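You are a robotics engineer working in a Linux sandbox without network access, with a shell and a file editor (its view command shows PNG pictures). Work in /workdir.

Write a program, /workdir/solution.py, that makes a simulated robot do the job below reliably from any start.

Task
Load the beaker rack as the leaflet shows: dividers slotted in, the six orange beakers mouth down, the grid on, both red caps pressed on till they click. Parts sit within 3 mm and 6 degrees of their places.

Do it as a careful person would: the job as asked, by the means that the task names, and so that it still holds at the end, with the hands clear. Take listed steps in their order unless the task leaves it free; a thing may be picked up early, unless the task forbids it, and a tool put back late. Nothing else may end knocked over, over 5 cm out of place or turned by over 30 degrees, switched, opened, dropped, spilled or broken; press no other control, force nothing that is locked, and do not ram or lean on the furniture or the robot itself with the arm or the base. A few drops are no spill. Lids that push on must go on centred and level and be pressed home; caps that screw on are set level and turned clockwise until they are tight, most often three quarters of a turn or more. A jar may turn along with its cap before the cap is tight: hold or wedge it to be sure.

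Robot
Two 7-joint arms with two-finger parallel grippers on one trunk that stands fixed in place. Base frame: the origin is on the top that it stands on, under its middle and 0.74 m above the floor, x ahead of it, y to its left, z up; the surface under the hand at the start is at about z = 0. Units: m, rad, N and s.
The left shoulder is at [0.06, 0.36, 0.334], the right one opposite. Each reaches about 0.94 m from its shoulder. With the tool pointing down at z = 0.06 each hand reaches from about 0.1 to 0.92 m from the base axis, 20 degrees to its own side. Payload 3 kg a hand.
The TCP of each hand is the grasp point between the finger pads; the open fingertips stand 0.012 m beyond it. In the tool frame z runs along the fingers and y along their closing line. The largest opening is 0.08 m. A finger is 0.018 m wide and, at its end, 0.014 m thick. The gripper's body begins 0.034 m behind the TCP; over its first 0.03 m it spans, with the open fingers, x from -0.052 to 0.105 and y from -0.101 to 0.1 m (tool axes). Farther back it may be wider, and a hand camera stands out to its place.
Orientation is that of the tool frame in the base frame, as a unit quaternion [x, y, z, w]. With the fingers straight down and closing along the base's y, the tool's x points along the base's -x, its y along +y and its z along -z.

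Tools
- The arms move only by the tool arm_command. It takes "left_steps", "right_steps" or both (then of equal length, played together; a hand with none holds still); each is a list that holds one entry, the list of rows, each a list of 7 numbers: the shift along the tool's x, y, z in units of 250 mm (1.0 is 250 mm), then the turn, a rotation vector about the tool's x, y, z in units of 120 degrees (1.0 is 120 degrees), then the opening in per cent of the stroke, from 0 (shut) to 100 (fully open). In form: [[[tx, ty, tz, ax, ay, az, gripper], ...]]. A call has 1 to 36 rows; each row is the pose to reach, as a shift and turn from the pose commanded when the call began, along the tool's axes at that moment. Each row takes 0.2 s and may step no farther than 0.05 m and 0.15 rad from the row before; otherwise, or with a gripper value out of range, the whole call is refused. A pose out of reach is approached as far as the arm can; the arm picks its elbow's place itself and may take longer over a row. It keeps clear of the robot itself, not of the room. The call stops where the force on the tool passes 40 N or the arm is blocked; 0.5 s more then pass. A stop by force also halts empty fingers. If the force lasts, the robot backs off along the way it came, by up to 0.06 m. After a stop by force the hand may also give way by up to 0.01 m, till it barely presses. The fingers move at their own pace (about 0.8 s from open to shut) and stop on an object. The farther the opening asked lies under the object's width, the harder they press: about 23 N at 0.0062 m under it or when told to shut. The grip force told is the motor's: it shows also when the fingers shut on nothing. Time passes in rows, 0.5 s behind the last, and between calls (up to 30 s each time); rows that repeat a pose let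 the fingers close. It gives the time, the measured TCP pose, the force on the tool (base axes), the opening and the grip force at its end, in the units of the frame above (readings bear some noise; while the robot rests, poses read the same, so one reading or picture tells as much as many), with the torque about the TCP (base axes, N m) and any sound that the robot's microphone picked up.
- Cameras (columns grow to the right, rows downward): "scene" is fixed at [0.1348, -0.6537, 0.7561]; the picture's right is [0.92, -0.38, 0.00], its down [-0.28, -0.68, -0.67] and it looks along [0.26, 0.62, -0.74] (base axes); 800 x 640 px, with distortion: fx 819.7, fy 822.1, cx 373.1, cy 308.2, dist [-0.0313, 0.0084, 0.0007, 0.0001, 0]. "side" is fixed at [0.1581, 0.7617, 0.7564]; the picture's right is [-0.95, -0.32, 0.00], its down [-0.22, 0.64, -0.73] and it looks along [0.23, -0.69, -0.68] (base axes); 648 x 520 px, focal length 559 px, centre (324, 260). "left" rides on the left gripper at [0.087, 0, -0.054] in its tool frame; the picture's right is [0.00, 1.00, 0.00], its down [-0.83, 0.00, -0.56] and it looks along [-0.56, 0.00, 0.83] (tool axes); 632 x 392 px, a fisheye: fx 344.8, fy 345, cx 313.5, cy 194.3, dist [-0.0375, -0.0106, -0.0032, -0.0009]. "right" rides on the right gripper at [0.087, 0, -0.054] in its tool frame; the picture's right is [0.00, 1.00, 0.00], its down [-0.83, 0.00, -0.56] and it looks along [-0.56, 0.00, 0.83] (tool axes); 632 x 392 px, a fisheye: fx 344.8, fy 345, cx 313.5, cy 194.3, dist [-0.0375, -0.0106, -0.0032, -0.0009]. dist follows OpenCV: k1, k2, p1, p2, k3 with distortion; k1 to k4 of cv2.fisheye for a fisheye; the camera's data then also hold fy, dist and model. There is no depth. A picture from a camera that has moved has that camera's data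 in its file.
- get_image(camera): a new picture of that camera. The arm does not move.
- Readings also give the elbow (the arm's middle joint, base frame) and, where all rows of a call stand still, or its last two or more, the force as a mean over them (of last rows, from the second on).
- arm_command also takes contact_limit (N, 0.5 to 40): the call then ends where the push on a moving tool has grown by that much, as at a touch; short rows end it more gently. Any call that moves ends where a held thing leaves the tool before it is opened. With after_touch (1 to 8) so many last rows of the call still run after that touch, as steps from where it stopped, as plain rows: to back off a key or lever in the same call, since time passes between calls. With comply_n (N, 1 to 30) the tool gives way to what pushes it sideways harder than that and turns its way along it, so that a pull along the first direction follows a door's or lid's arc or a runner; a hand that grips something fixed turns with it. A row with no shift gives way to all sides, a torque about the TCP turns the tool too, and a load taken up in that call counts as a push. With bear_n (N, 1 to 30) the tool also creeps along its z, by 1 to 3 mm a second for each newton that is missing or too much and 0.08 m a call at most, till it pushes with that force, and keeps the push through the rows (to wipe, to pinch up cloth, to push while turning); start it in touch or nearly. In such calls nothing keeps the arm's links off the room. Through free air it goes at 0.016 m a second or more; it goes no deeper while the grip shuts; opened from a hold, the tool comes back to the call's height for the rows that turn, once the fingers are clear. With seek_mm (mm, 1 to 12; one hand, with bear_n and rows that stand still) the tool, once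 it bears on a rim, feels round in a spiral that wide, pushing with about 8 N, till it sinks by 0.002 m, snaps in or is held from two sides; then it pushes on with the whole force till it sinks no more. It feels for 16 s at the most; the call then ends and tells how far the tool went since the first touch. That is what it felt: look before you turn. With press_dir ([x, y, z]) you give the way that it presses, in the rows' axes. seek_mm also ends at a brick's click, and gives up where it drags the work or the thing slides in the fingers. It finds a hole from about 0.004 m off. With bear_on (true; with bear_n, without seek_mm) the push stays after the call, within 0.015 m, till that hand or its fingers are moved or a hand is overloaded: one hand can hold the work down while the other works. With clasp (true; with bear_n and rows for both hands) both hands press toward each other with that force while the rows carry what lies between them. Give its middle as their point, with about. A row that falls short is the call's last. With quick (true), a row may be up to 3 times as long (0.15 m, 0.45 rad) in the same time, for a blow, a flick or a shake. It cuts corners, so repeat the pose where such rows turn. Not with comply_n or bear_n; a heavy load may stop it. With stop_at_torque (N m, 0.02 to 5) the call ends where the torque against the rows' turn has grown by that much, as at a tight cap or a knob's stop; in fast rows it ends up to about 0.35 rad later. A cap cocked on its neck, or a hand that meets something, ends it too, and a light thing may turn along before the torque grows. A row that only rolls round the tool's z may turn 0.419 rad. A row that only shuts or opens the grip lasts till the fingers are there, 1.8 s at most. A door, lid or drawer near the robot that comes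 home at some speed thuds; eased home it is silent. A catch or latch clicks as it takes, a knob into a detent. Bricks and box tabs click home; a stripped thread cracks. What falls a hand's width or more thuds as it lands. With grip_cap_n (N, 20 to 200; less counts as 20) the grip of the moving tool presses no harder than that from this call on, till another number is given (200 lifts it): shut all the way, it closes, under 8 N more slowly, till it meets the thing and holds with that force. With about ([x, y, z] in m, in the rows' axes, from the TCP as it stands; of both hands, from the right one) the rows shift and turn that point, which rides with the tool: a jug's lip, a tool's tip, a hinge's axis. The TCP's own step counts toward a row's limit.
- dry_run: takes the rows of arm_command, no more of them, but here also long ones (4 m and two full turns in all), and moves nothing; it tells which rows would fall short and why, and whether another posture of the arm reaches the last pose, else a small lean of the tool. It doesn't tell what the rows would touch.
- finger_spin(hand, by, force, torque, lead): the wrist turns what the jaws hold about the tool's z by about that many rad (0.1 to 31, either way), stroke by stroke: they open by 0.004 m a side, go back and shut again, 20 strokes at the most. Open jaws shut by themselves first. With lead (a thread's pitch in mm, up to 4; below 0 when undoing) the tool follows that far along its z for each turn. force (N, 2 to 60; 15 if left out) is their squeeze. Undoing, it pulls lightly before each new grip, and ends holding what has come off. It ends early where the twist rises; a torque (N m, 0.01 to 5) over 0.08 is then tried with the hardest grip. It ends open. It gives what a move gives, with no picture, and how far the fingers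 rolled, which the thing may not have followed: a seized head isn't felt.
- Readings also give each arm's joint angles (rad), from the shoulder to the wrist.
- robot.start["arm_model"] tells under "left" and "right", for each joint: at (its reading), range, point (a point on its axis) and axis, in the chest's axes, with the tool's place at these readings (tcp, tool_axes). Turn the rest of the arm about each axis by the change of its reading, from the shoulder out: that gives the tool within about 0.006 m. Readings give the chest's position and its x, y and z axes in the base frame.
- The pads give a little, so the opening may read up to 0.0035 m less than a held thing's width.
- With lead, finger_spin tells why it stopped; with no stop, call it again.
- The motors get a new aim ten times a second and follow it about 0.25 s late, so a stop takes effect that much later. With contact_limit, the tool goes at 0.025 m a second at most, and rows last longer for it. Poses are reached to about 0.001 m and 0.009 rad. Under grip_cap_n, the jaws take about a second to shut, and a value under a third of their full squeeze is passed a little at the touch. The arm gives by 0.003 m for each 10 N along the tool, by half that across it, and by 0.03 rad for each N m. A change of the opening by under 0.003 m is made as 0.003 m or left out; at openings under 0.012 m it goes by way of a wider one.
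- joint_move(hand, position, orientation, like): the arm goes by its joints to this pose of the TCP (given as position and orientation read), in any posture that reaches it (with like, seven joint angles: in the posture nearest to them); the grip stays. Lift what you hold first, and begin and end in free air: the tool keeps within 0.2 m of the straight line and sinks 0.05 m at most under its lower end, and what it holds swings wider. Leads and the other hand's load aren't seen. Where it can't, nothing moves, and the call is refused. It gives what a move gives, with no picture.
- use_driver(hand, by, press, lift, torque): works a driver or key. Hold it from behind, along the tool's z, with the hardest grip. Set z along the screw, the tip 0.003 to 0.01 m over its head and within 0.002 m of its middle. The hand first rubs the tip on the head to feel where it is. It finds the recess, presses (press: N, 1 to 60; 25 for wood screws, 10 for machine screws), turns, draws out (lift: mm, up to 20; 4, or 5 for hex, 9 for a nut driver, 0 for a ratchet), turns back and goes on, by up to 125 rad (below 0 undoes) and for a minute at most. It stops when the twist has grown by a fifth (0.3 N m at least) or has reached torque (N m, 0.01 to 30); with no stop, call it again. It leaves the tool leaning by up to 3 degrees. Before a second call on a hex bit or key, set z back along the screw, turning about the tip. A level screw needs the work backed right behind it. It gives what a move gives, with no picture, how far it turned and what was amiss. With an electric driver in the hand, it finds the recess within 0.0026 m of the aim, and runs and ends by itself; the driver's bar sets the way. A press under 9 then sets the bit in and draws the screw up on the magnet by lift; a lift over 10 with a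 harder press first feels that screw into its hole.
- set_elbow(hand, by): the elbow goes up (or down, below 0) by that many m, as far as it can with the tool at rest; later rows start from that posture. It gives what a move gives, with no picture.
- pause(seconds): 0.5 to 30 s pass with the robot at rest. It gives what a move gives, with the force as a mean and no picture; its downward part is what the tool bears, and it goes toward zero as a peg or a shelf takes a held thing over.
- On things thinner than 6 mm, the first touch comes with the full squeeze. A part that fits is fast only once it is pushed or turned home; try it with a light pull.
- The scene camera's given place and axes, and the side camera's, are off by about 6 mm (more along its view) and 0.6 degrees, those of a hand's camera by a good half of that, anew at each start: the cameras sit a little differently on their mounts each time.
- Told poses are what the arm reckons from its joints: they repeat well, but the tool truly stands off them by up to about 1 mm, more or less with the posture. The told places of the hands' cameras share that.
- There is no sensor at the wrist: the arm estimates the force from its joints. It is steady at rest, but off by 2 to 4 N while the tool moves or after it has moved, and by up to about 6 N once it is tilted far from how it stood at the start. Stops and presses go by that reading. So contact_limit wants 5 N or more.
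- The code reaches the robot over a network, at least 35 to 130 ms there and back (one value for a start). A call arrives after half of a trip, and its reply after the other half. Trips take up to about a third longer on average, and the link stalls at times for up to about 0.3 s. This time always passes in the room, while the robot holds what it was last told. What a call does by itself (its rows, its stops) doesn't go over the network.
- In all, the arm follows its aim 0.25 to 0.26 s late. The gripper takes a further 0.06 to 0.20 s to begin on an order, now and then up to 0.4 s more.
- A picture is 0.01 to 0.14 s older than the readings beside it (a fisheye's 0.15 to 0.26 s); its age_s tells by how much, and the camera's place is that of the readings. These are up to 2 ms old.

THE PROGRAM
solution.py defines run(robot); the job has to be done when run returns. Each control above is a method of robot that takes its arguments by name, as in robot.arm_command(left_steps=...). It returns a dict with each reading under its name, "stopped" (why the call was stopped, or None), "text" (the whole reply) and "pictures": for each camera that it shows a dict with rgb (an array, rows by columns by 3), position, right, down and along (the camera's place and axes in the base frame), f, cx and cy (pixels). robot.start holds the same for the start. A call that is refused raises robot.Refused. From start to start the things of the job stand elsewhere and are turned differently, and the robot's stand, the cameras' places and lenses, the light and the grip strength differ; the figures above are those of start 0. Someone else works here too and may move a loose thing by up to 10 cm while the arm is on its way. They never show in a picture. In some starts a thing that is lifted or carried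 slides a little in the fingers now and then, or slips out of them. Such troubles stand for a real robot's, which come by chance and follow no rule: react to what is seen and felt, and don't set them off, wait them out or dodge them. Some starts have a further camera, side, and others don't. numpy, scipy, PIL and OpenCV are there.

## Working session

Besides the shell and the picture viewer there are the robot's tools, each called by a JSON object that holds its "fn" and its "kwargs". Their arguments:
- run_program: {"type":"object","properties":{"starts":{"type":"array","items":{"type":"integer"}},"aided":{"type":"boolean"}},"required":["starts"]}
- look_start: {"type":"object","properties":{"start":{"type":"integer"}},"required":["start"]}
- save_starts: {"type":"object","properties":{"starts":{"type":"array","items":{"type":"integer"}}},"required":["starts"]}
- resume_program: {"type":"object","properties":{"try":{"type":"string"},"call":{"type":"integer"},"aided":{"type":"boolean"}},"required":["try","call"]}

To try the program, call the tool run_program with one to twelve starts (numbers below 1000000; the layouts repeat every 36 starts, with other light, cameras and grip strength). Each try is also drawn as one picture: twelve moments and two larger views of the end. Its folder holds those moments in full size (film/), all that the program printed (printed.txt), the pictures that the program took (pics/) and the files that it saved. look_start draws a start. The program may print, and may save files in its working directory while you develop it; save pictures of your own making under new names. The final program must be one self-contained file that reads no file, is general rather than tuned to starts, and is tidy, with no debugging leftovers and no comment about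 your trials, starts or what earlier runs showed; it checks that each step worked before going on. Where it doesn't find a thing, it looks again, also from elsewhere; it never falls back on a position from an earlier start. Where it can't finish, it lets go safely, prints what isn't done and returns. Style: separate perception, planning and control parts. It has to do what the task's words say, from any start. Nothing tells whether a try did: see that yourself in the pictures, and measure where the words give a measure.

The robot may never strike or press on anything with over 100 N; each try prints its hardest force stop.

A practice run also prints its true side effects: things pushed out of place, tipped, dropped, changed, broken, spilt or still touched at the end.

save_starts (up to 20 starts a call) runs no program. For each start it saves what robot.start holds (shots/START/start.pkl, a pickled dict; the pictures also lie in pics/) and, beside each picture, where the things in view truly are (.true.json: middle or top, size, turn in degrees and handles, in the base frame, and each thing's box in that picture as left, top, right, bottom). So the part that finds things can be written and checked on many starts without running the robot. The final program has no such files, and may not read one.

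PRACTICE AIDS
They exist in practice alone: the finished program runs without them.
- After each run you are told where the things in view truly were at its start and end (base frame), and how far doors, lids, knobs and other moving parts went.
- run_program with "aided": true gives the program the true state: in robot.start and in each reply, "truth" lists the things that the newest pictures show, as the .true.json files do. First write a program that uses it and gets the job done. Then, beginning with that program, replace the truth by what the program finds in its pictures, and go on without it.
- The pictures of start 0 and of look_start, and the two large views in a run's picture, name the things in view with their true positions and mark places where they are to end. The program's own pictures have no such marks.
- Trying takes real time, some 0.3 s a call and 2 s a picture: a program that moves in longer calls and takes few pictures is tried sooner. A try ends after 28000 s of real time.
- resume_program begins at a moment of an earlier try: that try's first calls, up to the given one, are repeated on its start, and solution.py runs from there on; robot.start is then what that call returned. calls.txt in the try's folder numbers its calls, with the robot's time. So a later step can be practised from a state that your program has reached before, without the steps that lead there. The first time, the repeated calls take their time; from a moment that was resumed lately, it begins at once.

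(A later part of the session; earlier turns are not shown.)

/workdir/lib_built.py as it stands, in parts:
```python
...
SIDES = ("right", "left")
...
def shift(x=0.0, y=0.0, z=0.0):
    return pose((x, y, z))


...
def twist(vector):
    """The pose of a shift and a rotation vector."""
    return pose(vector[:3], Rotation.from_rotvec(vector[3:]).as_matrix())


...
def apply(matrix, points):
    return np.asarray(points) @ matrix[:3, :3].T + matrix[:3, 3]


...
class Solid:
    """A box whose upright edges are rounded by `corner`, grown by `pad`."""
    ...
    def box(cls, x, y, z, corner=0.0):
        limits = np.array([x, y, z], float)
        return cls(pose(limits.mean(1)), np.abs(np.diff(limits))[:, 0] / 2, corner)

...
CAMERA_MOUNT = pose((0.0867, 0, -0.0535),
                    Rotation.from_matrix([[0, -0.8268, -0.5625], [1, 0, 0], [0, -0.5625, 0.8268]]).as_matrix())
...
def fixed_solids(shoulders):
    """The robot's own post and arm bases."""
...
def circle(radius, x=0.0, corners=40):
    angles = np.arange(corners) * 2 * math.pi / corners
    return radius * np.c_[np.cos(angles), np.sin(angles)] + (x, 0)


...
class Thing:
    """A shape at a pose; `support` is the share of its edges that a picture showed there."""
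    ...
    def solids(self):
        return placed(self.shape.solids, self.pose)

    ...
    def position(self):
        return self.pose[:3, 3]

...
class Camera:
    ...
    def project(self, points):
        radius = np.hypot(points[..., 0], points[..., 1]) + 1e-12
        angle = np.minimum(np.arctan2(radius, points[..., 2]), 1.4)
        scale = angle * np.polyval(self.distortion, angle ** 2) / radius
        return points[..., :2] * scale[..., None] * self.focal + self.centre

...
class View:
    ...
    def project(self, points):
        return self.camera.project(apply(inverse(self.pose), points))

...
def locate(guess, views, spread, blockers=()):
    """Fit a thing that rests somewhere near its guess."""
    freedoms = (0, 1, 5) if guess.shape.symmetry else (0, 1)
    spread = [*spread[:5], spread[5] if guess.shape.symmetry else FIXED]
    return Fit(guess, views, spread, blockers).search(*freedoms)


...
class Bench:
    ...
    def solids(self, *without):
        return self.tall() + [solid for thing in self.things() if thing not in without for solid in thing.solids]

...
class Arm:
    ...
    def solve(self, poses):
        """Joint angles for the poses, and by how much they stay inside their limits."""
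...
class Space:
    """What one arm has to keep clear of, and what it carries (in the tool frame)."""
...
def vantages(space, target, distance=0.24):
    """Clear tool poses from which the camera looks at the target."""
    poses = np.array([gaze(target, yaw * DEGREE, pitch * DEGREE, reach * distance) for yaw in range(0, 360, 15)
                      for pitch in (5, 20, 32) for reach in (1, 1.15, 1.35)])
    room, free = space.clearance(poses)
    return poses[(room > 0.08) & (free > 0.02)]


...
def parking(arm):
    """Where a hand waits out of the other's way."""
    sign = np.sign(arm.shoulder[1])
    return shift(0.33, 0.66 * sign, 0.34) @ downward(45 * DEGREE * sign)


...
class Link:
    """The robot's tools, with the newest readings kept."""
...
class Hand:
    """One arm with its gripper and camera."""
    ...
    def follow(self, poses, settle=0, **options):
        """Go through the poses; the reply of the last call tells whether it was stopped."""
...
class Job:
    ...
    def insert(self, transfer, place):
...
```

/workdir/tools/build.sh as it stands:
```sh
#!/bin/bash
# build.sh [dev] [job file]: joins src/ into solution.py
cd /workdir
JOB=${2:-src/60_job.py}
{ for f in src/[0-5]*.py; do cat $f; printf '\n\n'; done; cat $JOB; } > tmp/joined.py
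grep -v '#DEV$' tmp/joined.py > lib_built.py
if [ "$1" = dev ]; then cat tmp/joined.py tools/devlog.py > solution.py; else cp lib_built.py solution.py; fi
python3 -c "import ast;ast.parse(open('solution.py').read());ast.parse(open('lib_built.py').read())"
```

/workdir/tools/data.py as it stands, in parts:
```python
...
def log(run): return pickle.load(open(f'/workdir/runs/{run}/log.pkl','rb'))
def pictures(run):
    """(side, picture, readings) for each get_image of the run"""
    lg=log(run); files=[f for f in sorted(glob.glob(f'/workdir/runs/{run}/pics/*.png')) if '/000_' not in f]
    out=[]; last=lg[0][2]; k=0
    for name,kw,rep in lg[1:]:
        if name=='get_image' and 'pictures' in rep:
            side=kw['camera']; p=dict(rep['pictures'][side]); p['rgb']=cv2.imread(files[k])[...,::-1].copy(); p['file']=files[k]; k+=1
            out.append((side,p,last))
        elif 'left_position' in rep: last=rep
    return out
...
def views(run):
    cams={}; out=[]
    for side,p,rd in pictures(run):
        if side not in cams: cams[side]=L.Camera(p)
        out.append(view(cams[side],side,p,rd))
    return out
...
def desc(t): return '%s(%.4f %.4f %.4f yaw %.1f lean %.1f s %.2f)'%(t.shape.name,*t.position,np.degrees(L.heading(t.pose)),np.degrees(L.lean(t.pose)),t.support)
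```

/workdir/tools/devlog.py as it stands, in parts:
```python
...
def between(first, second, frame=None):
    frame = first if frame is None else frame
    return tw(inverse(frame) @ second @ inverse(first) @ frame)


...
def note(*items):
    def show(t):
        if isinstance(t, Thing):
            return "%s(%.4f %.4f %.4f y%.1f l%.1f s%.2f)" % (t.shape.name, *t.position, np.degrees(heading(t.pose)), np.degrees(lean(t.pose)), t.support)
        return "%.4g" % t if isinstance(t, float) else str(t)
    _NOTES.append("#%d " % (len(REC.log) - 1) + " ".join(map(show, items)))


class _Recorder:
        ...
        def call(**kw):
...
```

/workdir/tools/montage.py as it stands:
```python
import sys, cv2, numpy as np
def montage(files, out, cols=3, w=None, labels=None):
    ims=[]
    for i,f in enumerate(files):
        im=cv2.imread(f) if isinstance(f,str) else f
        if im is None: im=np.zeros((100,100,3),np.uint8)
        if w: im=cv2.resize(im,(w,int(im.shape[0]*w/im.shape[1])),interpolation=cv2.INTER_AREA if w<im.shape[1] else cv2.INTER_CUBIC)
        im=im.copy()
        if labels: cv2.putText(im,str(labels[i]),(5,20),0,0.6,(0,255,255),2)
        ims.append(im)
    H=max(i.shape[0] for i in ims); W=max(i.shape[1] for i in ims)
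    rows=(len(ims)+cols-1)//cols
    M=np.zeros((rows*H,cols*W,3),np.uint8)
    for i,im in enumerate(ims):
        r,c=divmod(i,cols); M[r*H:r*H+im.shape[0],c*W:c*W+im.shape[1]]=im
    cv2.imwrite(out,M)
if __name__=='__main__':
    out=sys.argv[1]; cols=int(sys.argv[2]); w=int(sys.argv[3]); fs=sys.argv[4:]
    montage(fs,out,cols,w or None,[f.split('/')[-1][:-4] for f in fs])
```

View /workdir/tmp/a.png

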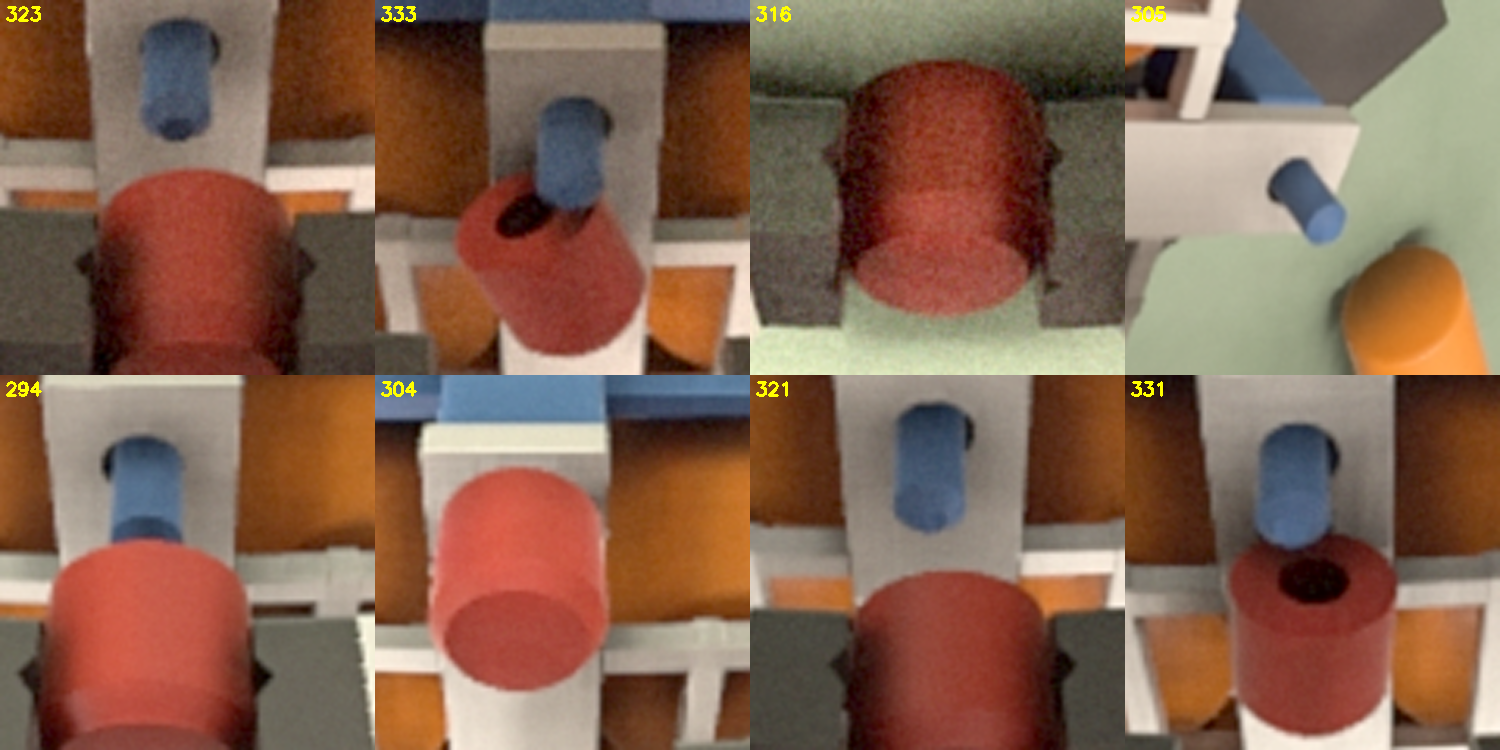

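```bash
cd /workdir && cat > tmp/job_jm.py <<'E'
def run(robot):
    link = Link(robot)
    hands = {side: Hand(link, side) for side in SIDES}
    fixed = fixed_solids([h.arm.shoulder for h in hands.values()])
    def jm(hand, goal):
        a = hand.arm.solve([goal])[0][0]; t = link.readings["time"]; q0 = hand.angles
        try:
            r = link.call("joint_move", hand=hand.side, position=goal[:3, 3].tolist(), orientation=Rotation.from_matrix(goal[:3, :3]).as_quat().tolist(), like=a.tolist())
        except Setback as e:
            note("refused", goal[:3, 3] * 1000, np.round(a, 2).tolist()); return
        hand.aim = goal
        e1 = between(goal, hand.pose); dt = r["time"] - t
        hand.follow([], 2)
        note(hand.side, (goal[:3, 3] * 1000).round(), "dq %.2f dt %.1f" % (np.abs(a - q0).max(), dt), e1, between(goal, hand.pose), np.round(hand.angles - a, 2).tolist())
        return r
    for h in hands.values():
        r = jm(h, parking(h.arm))
    note(r["text"])
    rng = np.random.default_rng(0)
    for side, hand in hands.items():
        other = hands["left" if side == "right" else "right"]
        space = Space(hand.arm, [Solid.box((-1, 2), (-2, 2), (-1, 0.2)), Solid.box((0.5, 2), (-2, 2), (-1, 0.3))] + fixed + other.arm.solids(other.angles, 0.08))
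        for k in range(14):
            v = vantages(space, np.r_[rng.uniform((0.12, -0.35), (0.45, 0.35)), 0.06])
            if len(v):
                jm(hand, v[rng.integers(len(v))])
        jm(hand, parking(hand.arm))
E
tools/build.sh dev tmp/job_jm.py
```

```text
(no output)
```

{"fn": "run_program", "kwargs": {"starts": [12], "aided": true}}

```text
start 12: the program ran to its end; ended at 129 s after 64 calls; force stops 0; side effects: none; picture: runs/012_start12/film.png
truly, at the start (base frame, m): 
truly, at the end (base frame, m):
```

```bash
cd /workdir && cut -c1-600 runs/012_start12/notes.txt
```

```text
#2 right [ 330. -660.  340.] dq 0.81 dt 2.2 [-0.4 -0.3 0.3 0.0 0.0 0.2] [0.3 -0.0 0.3 0.1 -0.0 0.0] [-0.02, -0.0, 0.02, 0.0, 0.01, -0.0, -0.01]
#4 left [330. 660. 340.] dq 1.95 dt 3.9 [0.1 0.5 0.5 0.1 0.1 -0.2] [-0.1 0.2 0.2 0.1 0.0 -0.0] [-0.02, 0.0, 0.02, -0.0, 0.01, 0.0, -0.01]
#4 time: 7.3
left_position: [0.3296, 0.6603, 0.3395]
left_orientation: [-0.384, 0.923, -0.001, -0.001]
left_ft_force: [-1.3, 0.4, -1.3]
left_moment: [0.0, -0.28, -0.11]
left_width: 0.0799
left_finger_force: 0.1
left_joint angles: [-0.857, -0.445, 0.016, 2.506, 0.01, 1.084, -0.059]
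left_elbow: [0.0209, 0.3129, 0.6551]
right_position: [0.3297, -0.6598, 0.3398]
right_orientation: [0.383, 0.924, -0.001, 0.0]
right_ft_force: [-1.0, -0.5, -1.6]
right_moment: [0.04, -0.06, -0.07]
right_width: 0.0799
right_finger_force: 0.1
right_joint angles: [-0.86, -0.449, 0.021, 2.508, 0.009, 1.08, -0.058]
right_elbow: [0.02, -0.311, 0.655]
chest position: [-0.0, 0.0, 0.334]
chest axes: [[1.0, 0.0001, 0.0], [-0.0001, 1.0, 0.0], [0.0, 0.0, 1.0]]
#6 right [ 339. -128.  244.] dq 1.68 dt 3.5 [-0.2 0.0 0.4 -0.1 0.2 -0.1] [-0.1 -0.2 0.4 -0.2 0.1 -0.0] [-0.05, 0.0, 0.04, -0.0, 0.01, 0.0, -0.01]
#8 right [180. 165. 282.] dq 0.59 dt 1.7 [-0.3 0.5 0.3 0.0 0.2 -0.0] [-0.2 0.5 0.3 0.1 0.0 0.2] [-0.04, -0.0, 0.04, 0.0, -0.0, -0.0, 0.01]
#10 right [347.  94. 282.] dq 2.12 dt 3.7 [0.1 -0.4 -0.1 0.2 -0.1 0.3] [0.3 -0.3 0.0 0.2 -0.1 0.2] [0.11, 0.0, -0.11, -0.0, 0.0, 0.0, 0.0]
#12 right [317. 275. 244.] dq 0.65 dt 1.7 [-0.0 0.1 0.1 0.1 0.1 0.3] [-0.2 0.1 0.2 0.0 0.1 0.1] [-0.02, 0.0, 0.02, 0.0, -0.01, -0.0, 0.0]
#14 right [ 393. -364.  294.] dq 3.09 dt 5.0 [0.2 0.3 0.3 -0.2 -0.1 0.2] [0.0 0.1 0.2 -0.2 -0.1 0.2] [0.02, 0.0, -0.02, -0.0, -0.01, 0.01, 0.01]
#16 right [159. 144. 292.] dq 2.76 dt 4.6 [0.0 -0.3 0.4 -0.0 -0.1 0.1] [-0.2 -0.3 0.3 -0.0 -0.1 0.1] [-0.05, -0.0, 0.05, 0.0, 0.0, -0.0, -0.0]
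#18 right [178. 178. 282.] dq 1.51 dt 3.0 [-0.4 0.3 0.2 0.0 -0.1 -0.2] [-0.3 0.1 -0.0 -0.1 -0.1 -0.0] [-0.16, 0.0, 0.16, 0.0, -0.02, -0.0, 0.01]
#20 right [231. -66. 294.] dq 0.80 dt 1.9 [0.3 0.1 0.1 0.1 -0.1 -0.2] [0.2 -0.0 0.1 -0.1 -0.1 -0.1] [0.0, -0.0, -0.0, 0.0, 0.0, 0.0, -0.0]
#22 right [ 158. -247.  292.] dq 1.16 dt 2.4 [0.1 0.1 -0.2 -0.1 -0.1 -0.0] [0.2 0.2 -0.1 0.0 -0.0 -0.3] [-0.01, -0.0, 0.01, -0.0, 0.0, 0.0, -0.01]
#24 right [400. 119. 282.] dq 2.84 dt 4.6 [0.0 -0.3 0.3 0.1 0.0 0.1] [-0.1 -0.1 0.2 0.1 0.0 0.1] [-0.06, 0.0, 0.06, -0.0, -0.01, -0.0, 0.01]
#26 right [275. 332. 292.] dq 4.08 dt 6.4 [0.1 -0.2 0.3 -0.1 0.1 0.0] [0.1 -0.3 0.0 0.1 0.1 -0.1] [0.01, 0.0, -0.01, -0.0, 0.01, 0.0, -0.0]
#28 right [342. 107. 248.] dq 0.65 dt 2.0 [-0.5 -0.4 -0.2 -0.1 -0.1 0.0] [-0.5 -0.2 -0.1 0.2 -0.0 0.2] [0.04, 0.0, -0.04, -0.0, 0.01, 0.0, -0.0]
#30 right [344. -74. 248.] dq 0.54 dt 1.8 [-0.3 -0.2 -0.3 -0.1 -0.0 -0.0] [-0.3 -0.4 -0.2 -0.1 -0.0 -0.0] [0.02, -0.0, -0.02, 0.0, -0.01, -0.0, 0.0]
#32 right [344.  10. 294.] dq 0.86 dt 2.0 [-0.2 0.7 0.1 0.1 0.2 -0.0] [-0.1 0.3 -0.1 -0.1 0.2 0.2] [-0.06, 0.0, 0.06, -0.0, 0.0, 0.0, 0.0]
#34 right [ 330. -660.  340.] dq 1.65 dt 3.7 [0.1 -0.2 -0.3 -0.2 0.1 0.0] [-0.1 0.2 -0.4 -0.2 0.1 -0.1] [-0.01, 0.0, 0.01, -0.0, 0.01, 0.0, -0.01]
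#36 left [222.   7. 294.] dq 2.05 dt 4.1 [0.2 -0.3 -0.5 -0.3 0.0 0.1] [0.3 -0.1 -0.5 -0.3 -0.0 0.0] [-0.05, -0.0, 0.05, 0.0, 0.01, -0.0, -0.01]
#38 left [362. -61. 282.] dq 0.72 dt 1.8 [0.0 0.4 -0.4 0.3 0.0 -0.2] [0.2 0.3 -0.4 0.1 -0.1 0.1] [0.03, -0.0, -0.03, 0.0, 0.0, -0.0, -0.0]
#40 left [309. -72. 240.] dq 0.87 dt 2.0 [-0.2 0.3 -0.1 -0.3 0.1 0.2] [-0.1 0.5 -0.1 -0.1 0.1 0.1] [-0.05, -0.0, 0.05, 0.0, -0.0, -0.0, 0.0]
#42 left [243. -64. 294.] dq 0.44 dt 1.4 [0.1 -0.5 0.3 -0.1 -0.2 0.2] [0.1 -0.3 0.4 -0.1 -0.2 -0.0] [-0.01, -0.0, 0.01, 0.0, 0.0, -0.01, -0.0]
#44 left [ 386. -207.  292.] dq 0.65 dt 2.0 [0.1 0.0 0.3 0.0 0.1 0.1] [0.1 -0.1 0.2 -0.1 0.1 0.1] [0.01, 0.0, -0.01, -0.0, 0.0, -0.0, -0.0]
#46 left [172. 208. 244.] dq 1.26 dt 2.8 [0.2 -0.3 0.3 -0.1 -0.1 -0.0] [0.1 -0.1 0.1 -0.2 -0.1 -0.0] [-0.0, -0.0, 0.0, 0.0, 0.0, -0.0, 0.0]
#48 left [ 375. -167.  294.] dq 1.40 dt 3.1 [-0.3 -0.0 0.1 -0.0 0.2 -0.0] [-0.2 0.2 0.1 -0.0 0.2 -0.1] [-0.04, 0.0, 0.05, -0.0, -0.02, 0.01, 0.01]
#50 left [ 169. -132.  244.] dq 0.77 dt 1.9 [0.3 0.5 0.6 0.1 -0.2 0.0] [-0.1 0.5 0.4 0.1 -0.1 0.0] [-0.05, -0.0, 0.05, 0.0, -0.01, -0.01, 0.0]
#52 left [193. -58. 292.] dq 0.23 dt 1.2 [0.5 0.3 -0.2 0.3 -0.1 -0.0] [0.2 -0.0 0.0 0.2 -0.0 -0.1] [-0.04, -0.0, 0.04, 0.0, 0.0, -0.0, 0.0]
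#54 left [ 262. -275.  282.] dq 1.62 dt 3.1 [-0.8 0.1 0.1 0.2 0.0 0.1] [-0.6 -0.1 -0.1 0.1 0.1 -0.2] [0.01, 0.0, -0.01, -0.0, 0.01, 0.0, -0.0]
#56 left [ 238. -207.  294.] dq 2.11 dt 3.7 [0.1 0.1 0.3 -0.0 0.3 0.1] [0.0 -0.0 0.3 -0.0 0.3 0.2] [0.03, 0.0, -0.04, -0.0, 0.01, 0.01, -0.01]
#58 left [ 343. -132.  292.] dq 0.32 dt 1.3 [-0.0 -0.0 -0.6 0.2 0.2 0.1] [-0.0 -0.2 -0.3 -0.1 0.1 0.3] [-0.01, 0.0, 0.01, -0.0, -0.0, 0.0, -0.0]
#60 left [ 342. -206.  248.] dq 1.32 dt 2.6 [-0.4 -0.6 0.2 -0.1 -0.0 0.1] [-0.3 -0.2 -0.0 0.0 -0.1 -0.1] [-0.02, -0.0, 0.03, 0.0, -0.01, -0.0, 0.01]
#62 left [ 274. -285.  244.] dq 1.16 dt 2.4 [-0.2 0.0 -0.1 -0.0 -0.2 -0.1] [-0.3 0.2 -0.2 -0.0 -0.2 0.0] [-0.01, -0.0, 0.02, 0.0, -0.01, -0.0, 0.01]
#64 left [330. 660. 340.] dq 1.95 dt 4.3 [0.4 0.7 0.1 0.1 0.0 -0.0] [0.1 0.3 0.1 -0.0 0.1 -0.0] [-0.02, -0.0, 0.02, -0.0, 0.01, 0.0, -0.01]
```

```bash
cd /workdir && cat tools/dims.py && cat > tmp/s1.py <<'E'
import sys; sys.path.insert(0,'tools')
import data, numpy as np, lib_built as L, cv2
from montage import montage
run='011_start0'; V=data.views(run); lg=data.log(run); idx=[k for k,(n,kw,r) in enumerate(lg) if n=='get_image']; W=dict(zip(idx,V))
M={'right':[2.5,1.3,1.2,-0.1,0,-0.1],'left':[-1.4,1.9,-0.5,-0.3,0,-0.5]}
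for v in V: v.camera.mount=L.CAMERA_MOUNT@L.twist(np.array(M[v.side])/np.repeat([1e3,57.3],3))
vs=[W[309],W[336],W[338],W[137]]
st=L.locate(L.Thing(L.STAND,L.shift(0.335,0.28,0)),vs,(0.004,0.004,0.0003,0.001,0.001,0.03)); print(data.desc(st))
ims=[]
for v in vs:
    im=cv2.resize(np.clip(v.rgb,0,255).astype(np.uint8)[...,::-1],None,fx=4,fy=4,interpolation=cv2.INTER_CUBIC)
    for x in (-1,1):
      for y in L.STAND_SLOTS:
        for sy in (-1,1):
          P=np.array([[x*a,y+sy*b,z] for a in (0.044,0.056) for b in (0.003,0.009) for z in (0.028,)])
          for p in v.project(L.apply(st.pose,P)): cv2.circle(im,tuple(((p+0.5)*4-0.5).astype(int).tolist()),2,(255,0,255),-1)
    c=((v.project(st.position[None])[0])*4).astype(int); x=np.clip(c[0]-370,0,im.shape[1]-740); y=np.clip(c[1]-370,0,im.shape[0]-740)
    ims.append(im[y:y+740,x:x+740])
montage(ims,'tmp/a.png',2,600)
E
grep -E "^#33[4-9]" runs/011_start0/notes.txt | cut -c1-60; python3 tmp/s1.py
```

```text
"""Regresses edge residuals on changes of a model's dimensions, with the poses free."""
from data import *
from lib_built import *
def dims(cases,params,spread=[.003,.003,.003,.03,.03,.03]):
    names=list(params); n=len(names); H=np.eye(n)/0.003**2; g=np.zeros(n)
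    for thing,views,blockers in cases:
        A=[];B=[];d=[];w=[]
        for v in views:
            o=Outline(thing,v,thing.pose,blockers)
            if len(o.pixels)<6: continue
            P=apply(inverse(thing.pose),o.points); dd,ww=o.match(2.5)
            A.append(np.stack([(o.rows[:,:3]*params[k](P)).sum(1) for k in names],1)); B.append(o.rows); d.append(dd); w.append(ww)
        if not A: continue
        A,B,d,w=np.vstack(A),np.vstack(B),np.concatenate(d),np.concatenate(w); w=w/(1+(d/1.5)**2)
        C=np.linalg.inv((B.T*w)@B+np.diag(np.array(spread)**-2.)); AB=(A.T*w)@B
        H+=(A.T*w)@A-AB@C@AB.T; g+=(A.T*w)@d-AB@C@((B.T*w)@d)
    x=np.linalg.solve(H,g); s=np.sqrt(np.diag(np.linalg.inv(H)))
    print(', '.join('%s %+.2f(%.2f)'%(k,a*1e3,b*1e3) for k,a,b in zip(names,x,s)))
def sel(cond,axis,signed=True):
    def f(P):
        D=np.zeros_like(P); D[:,axis]=cond(P)*(np.sign(P[:,axis]) if signed else 1); return D
    return f
def near(P,a,v): return np.abs(np.abs(P[:,a])-v)<2e-5
#338 pick left cap(0.3444 0.4232 0.0000 y0.0 l0.2 s0.97) mov
divider stand(0.3360 0.2811 0.0003 yaw 0.3 lean 0.0 s 0.62)
```

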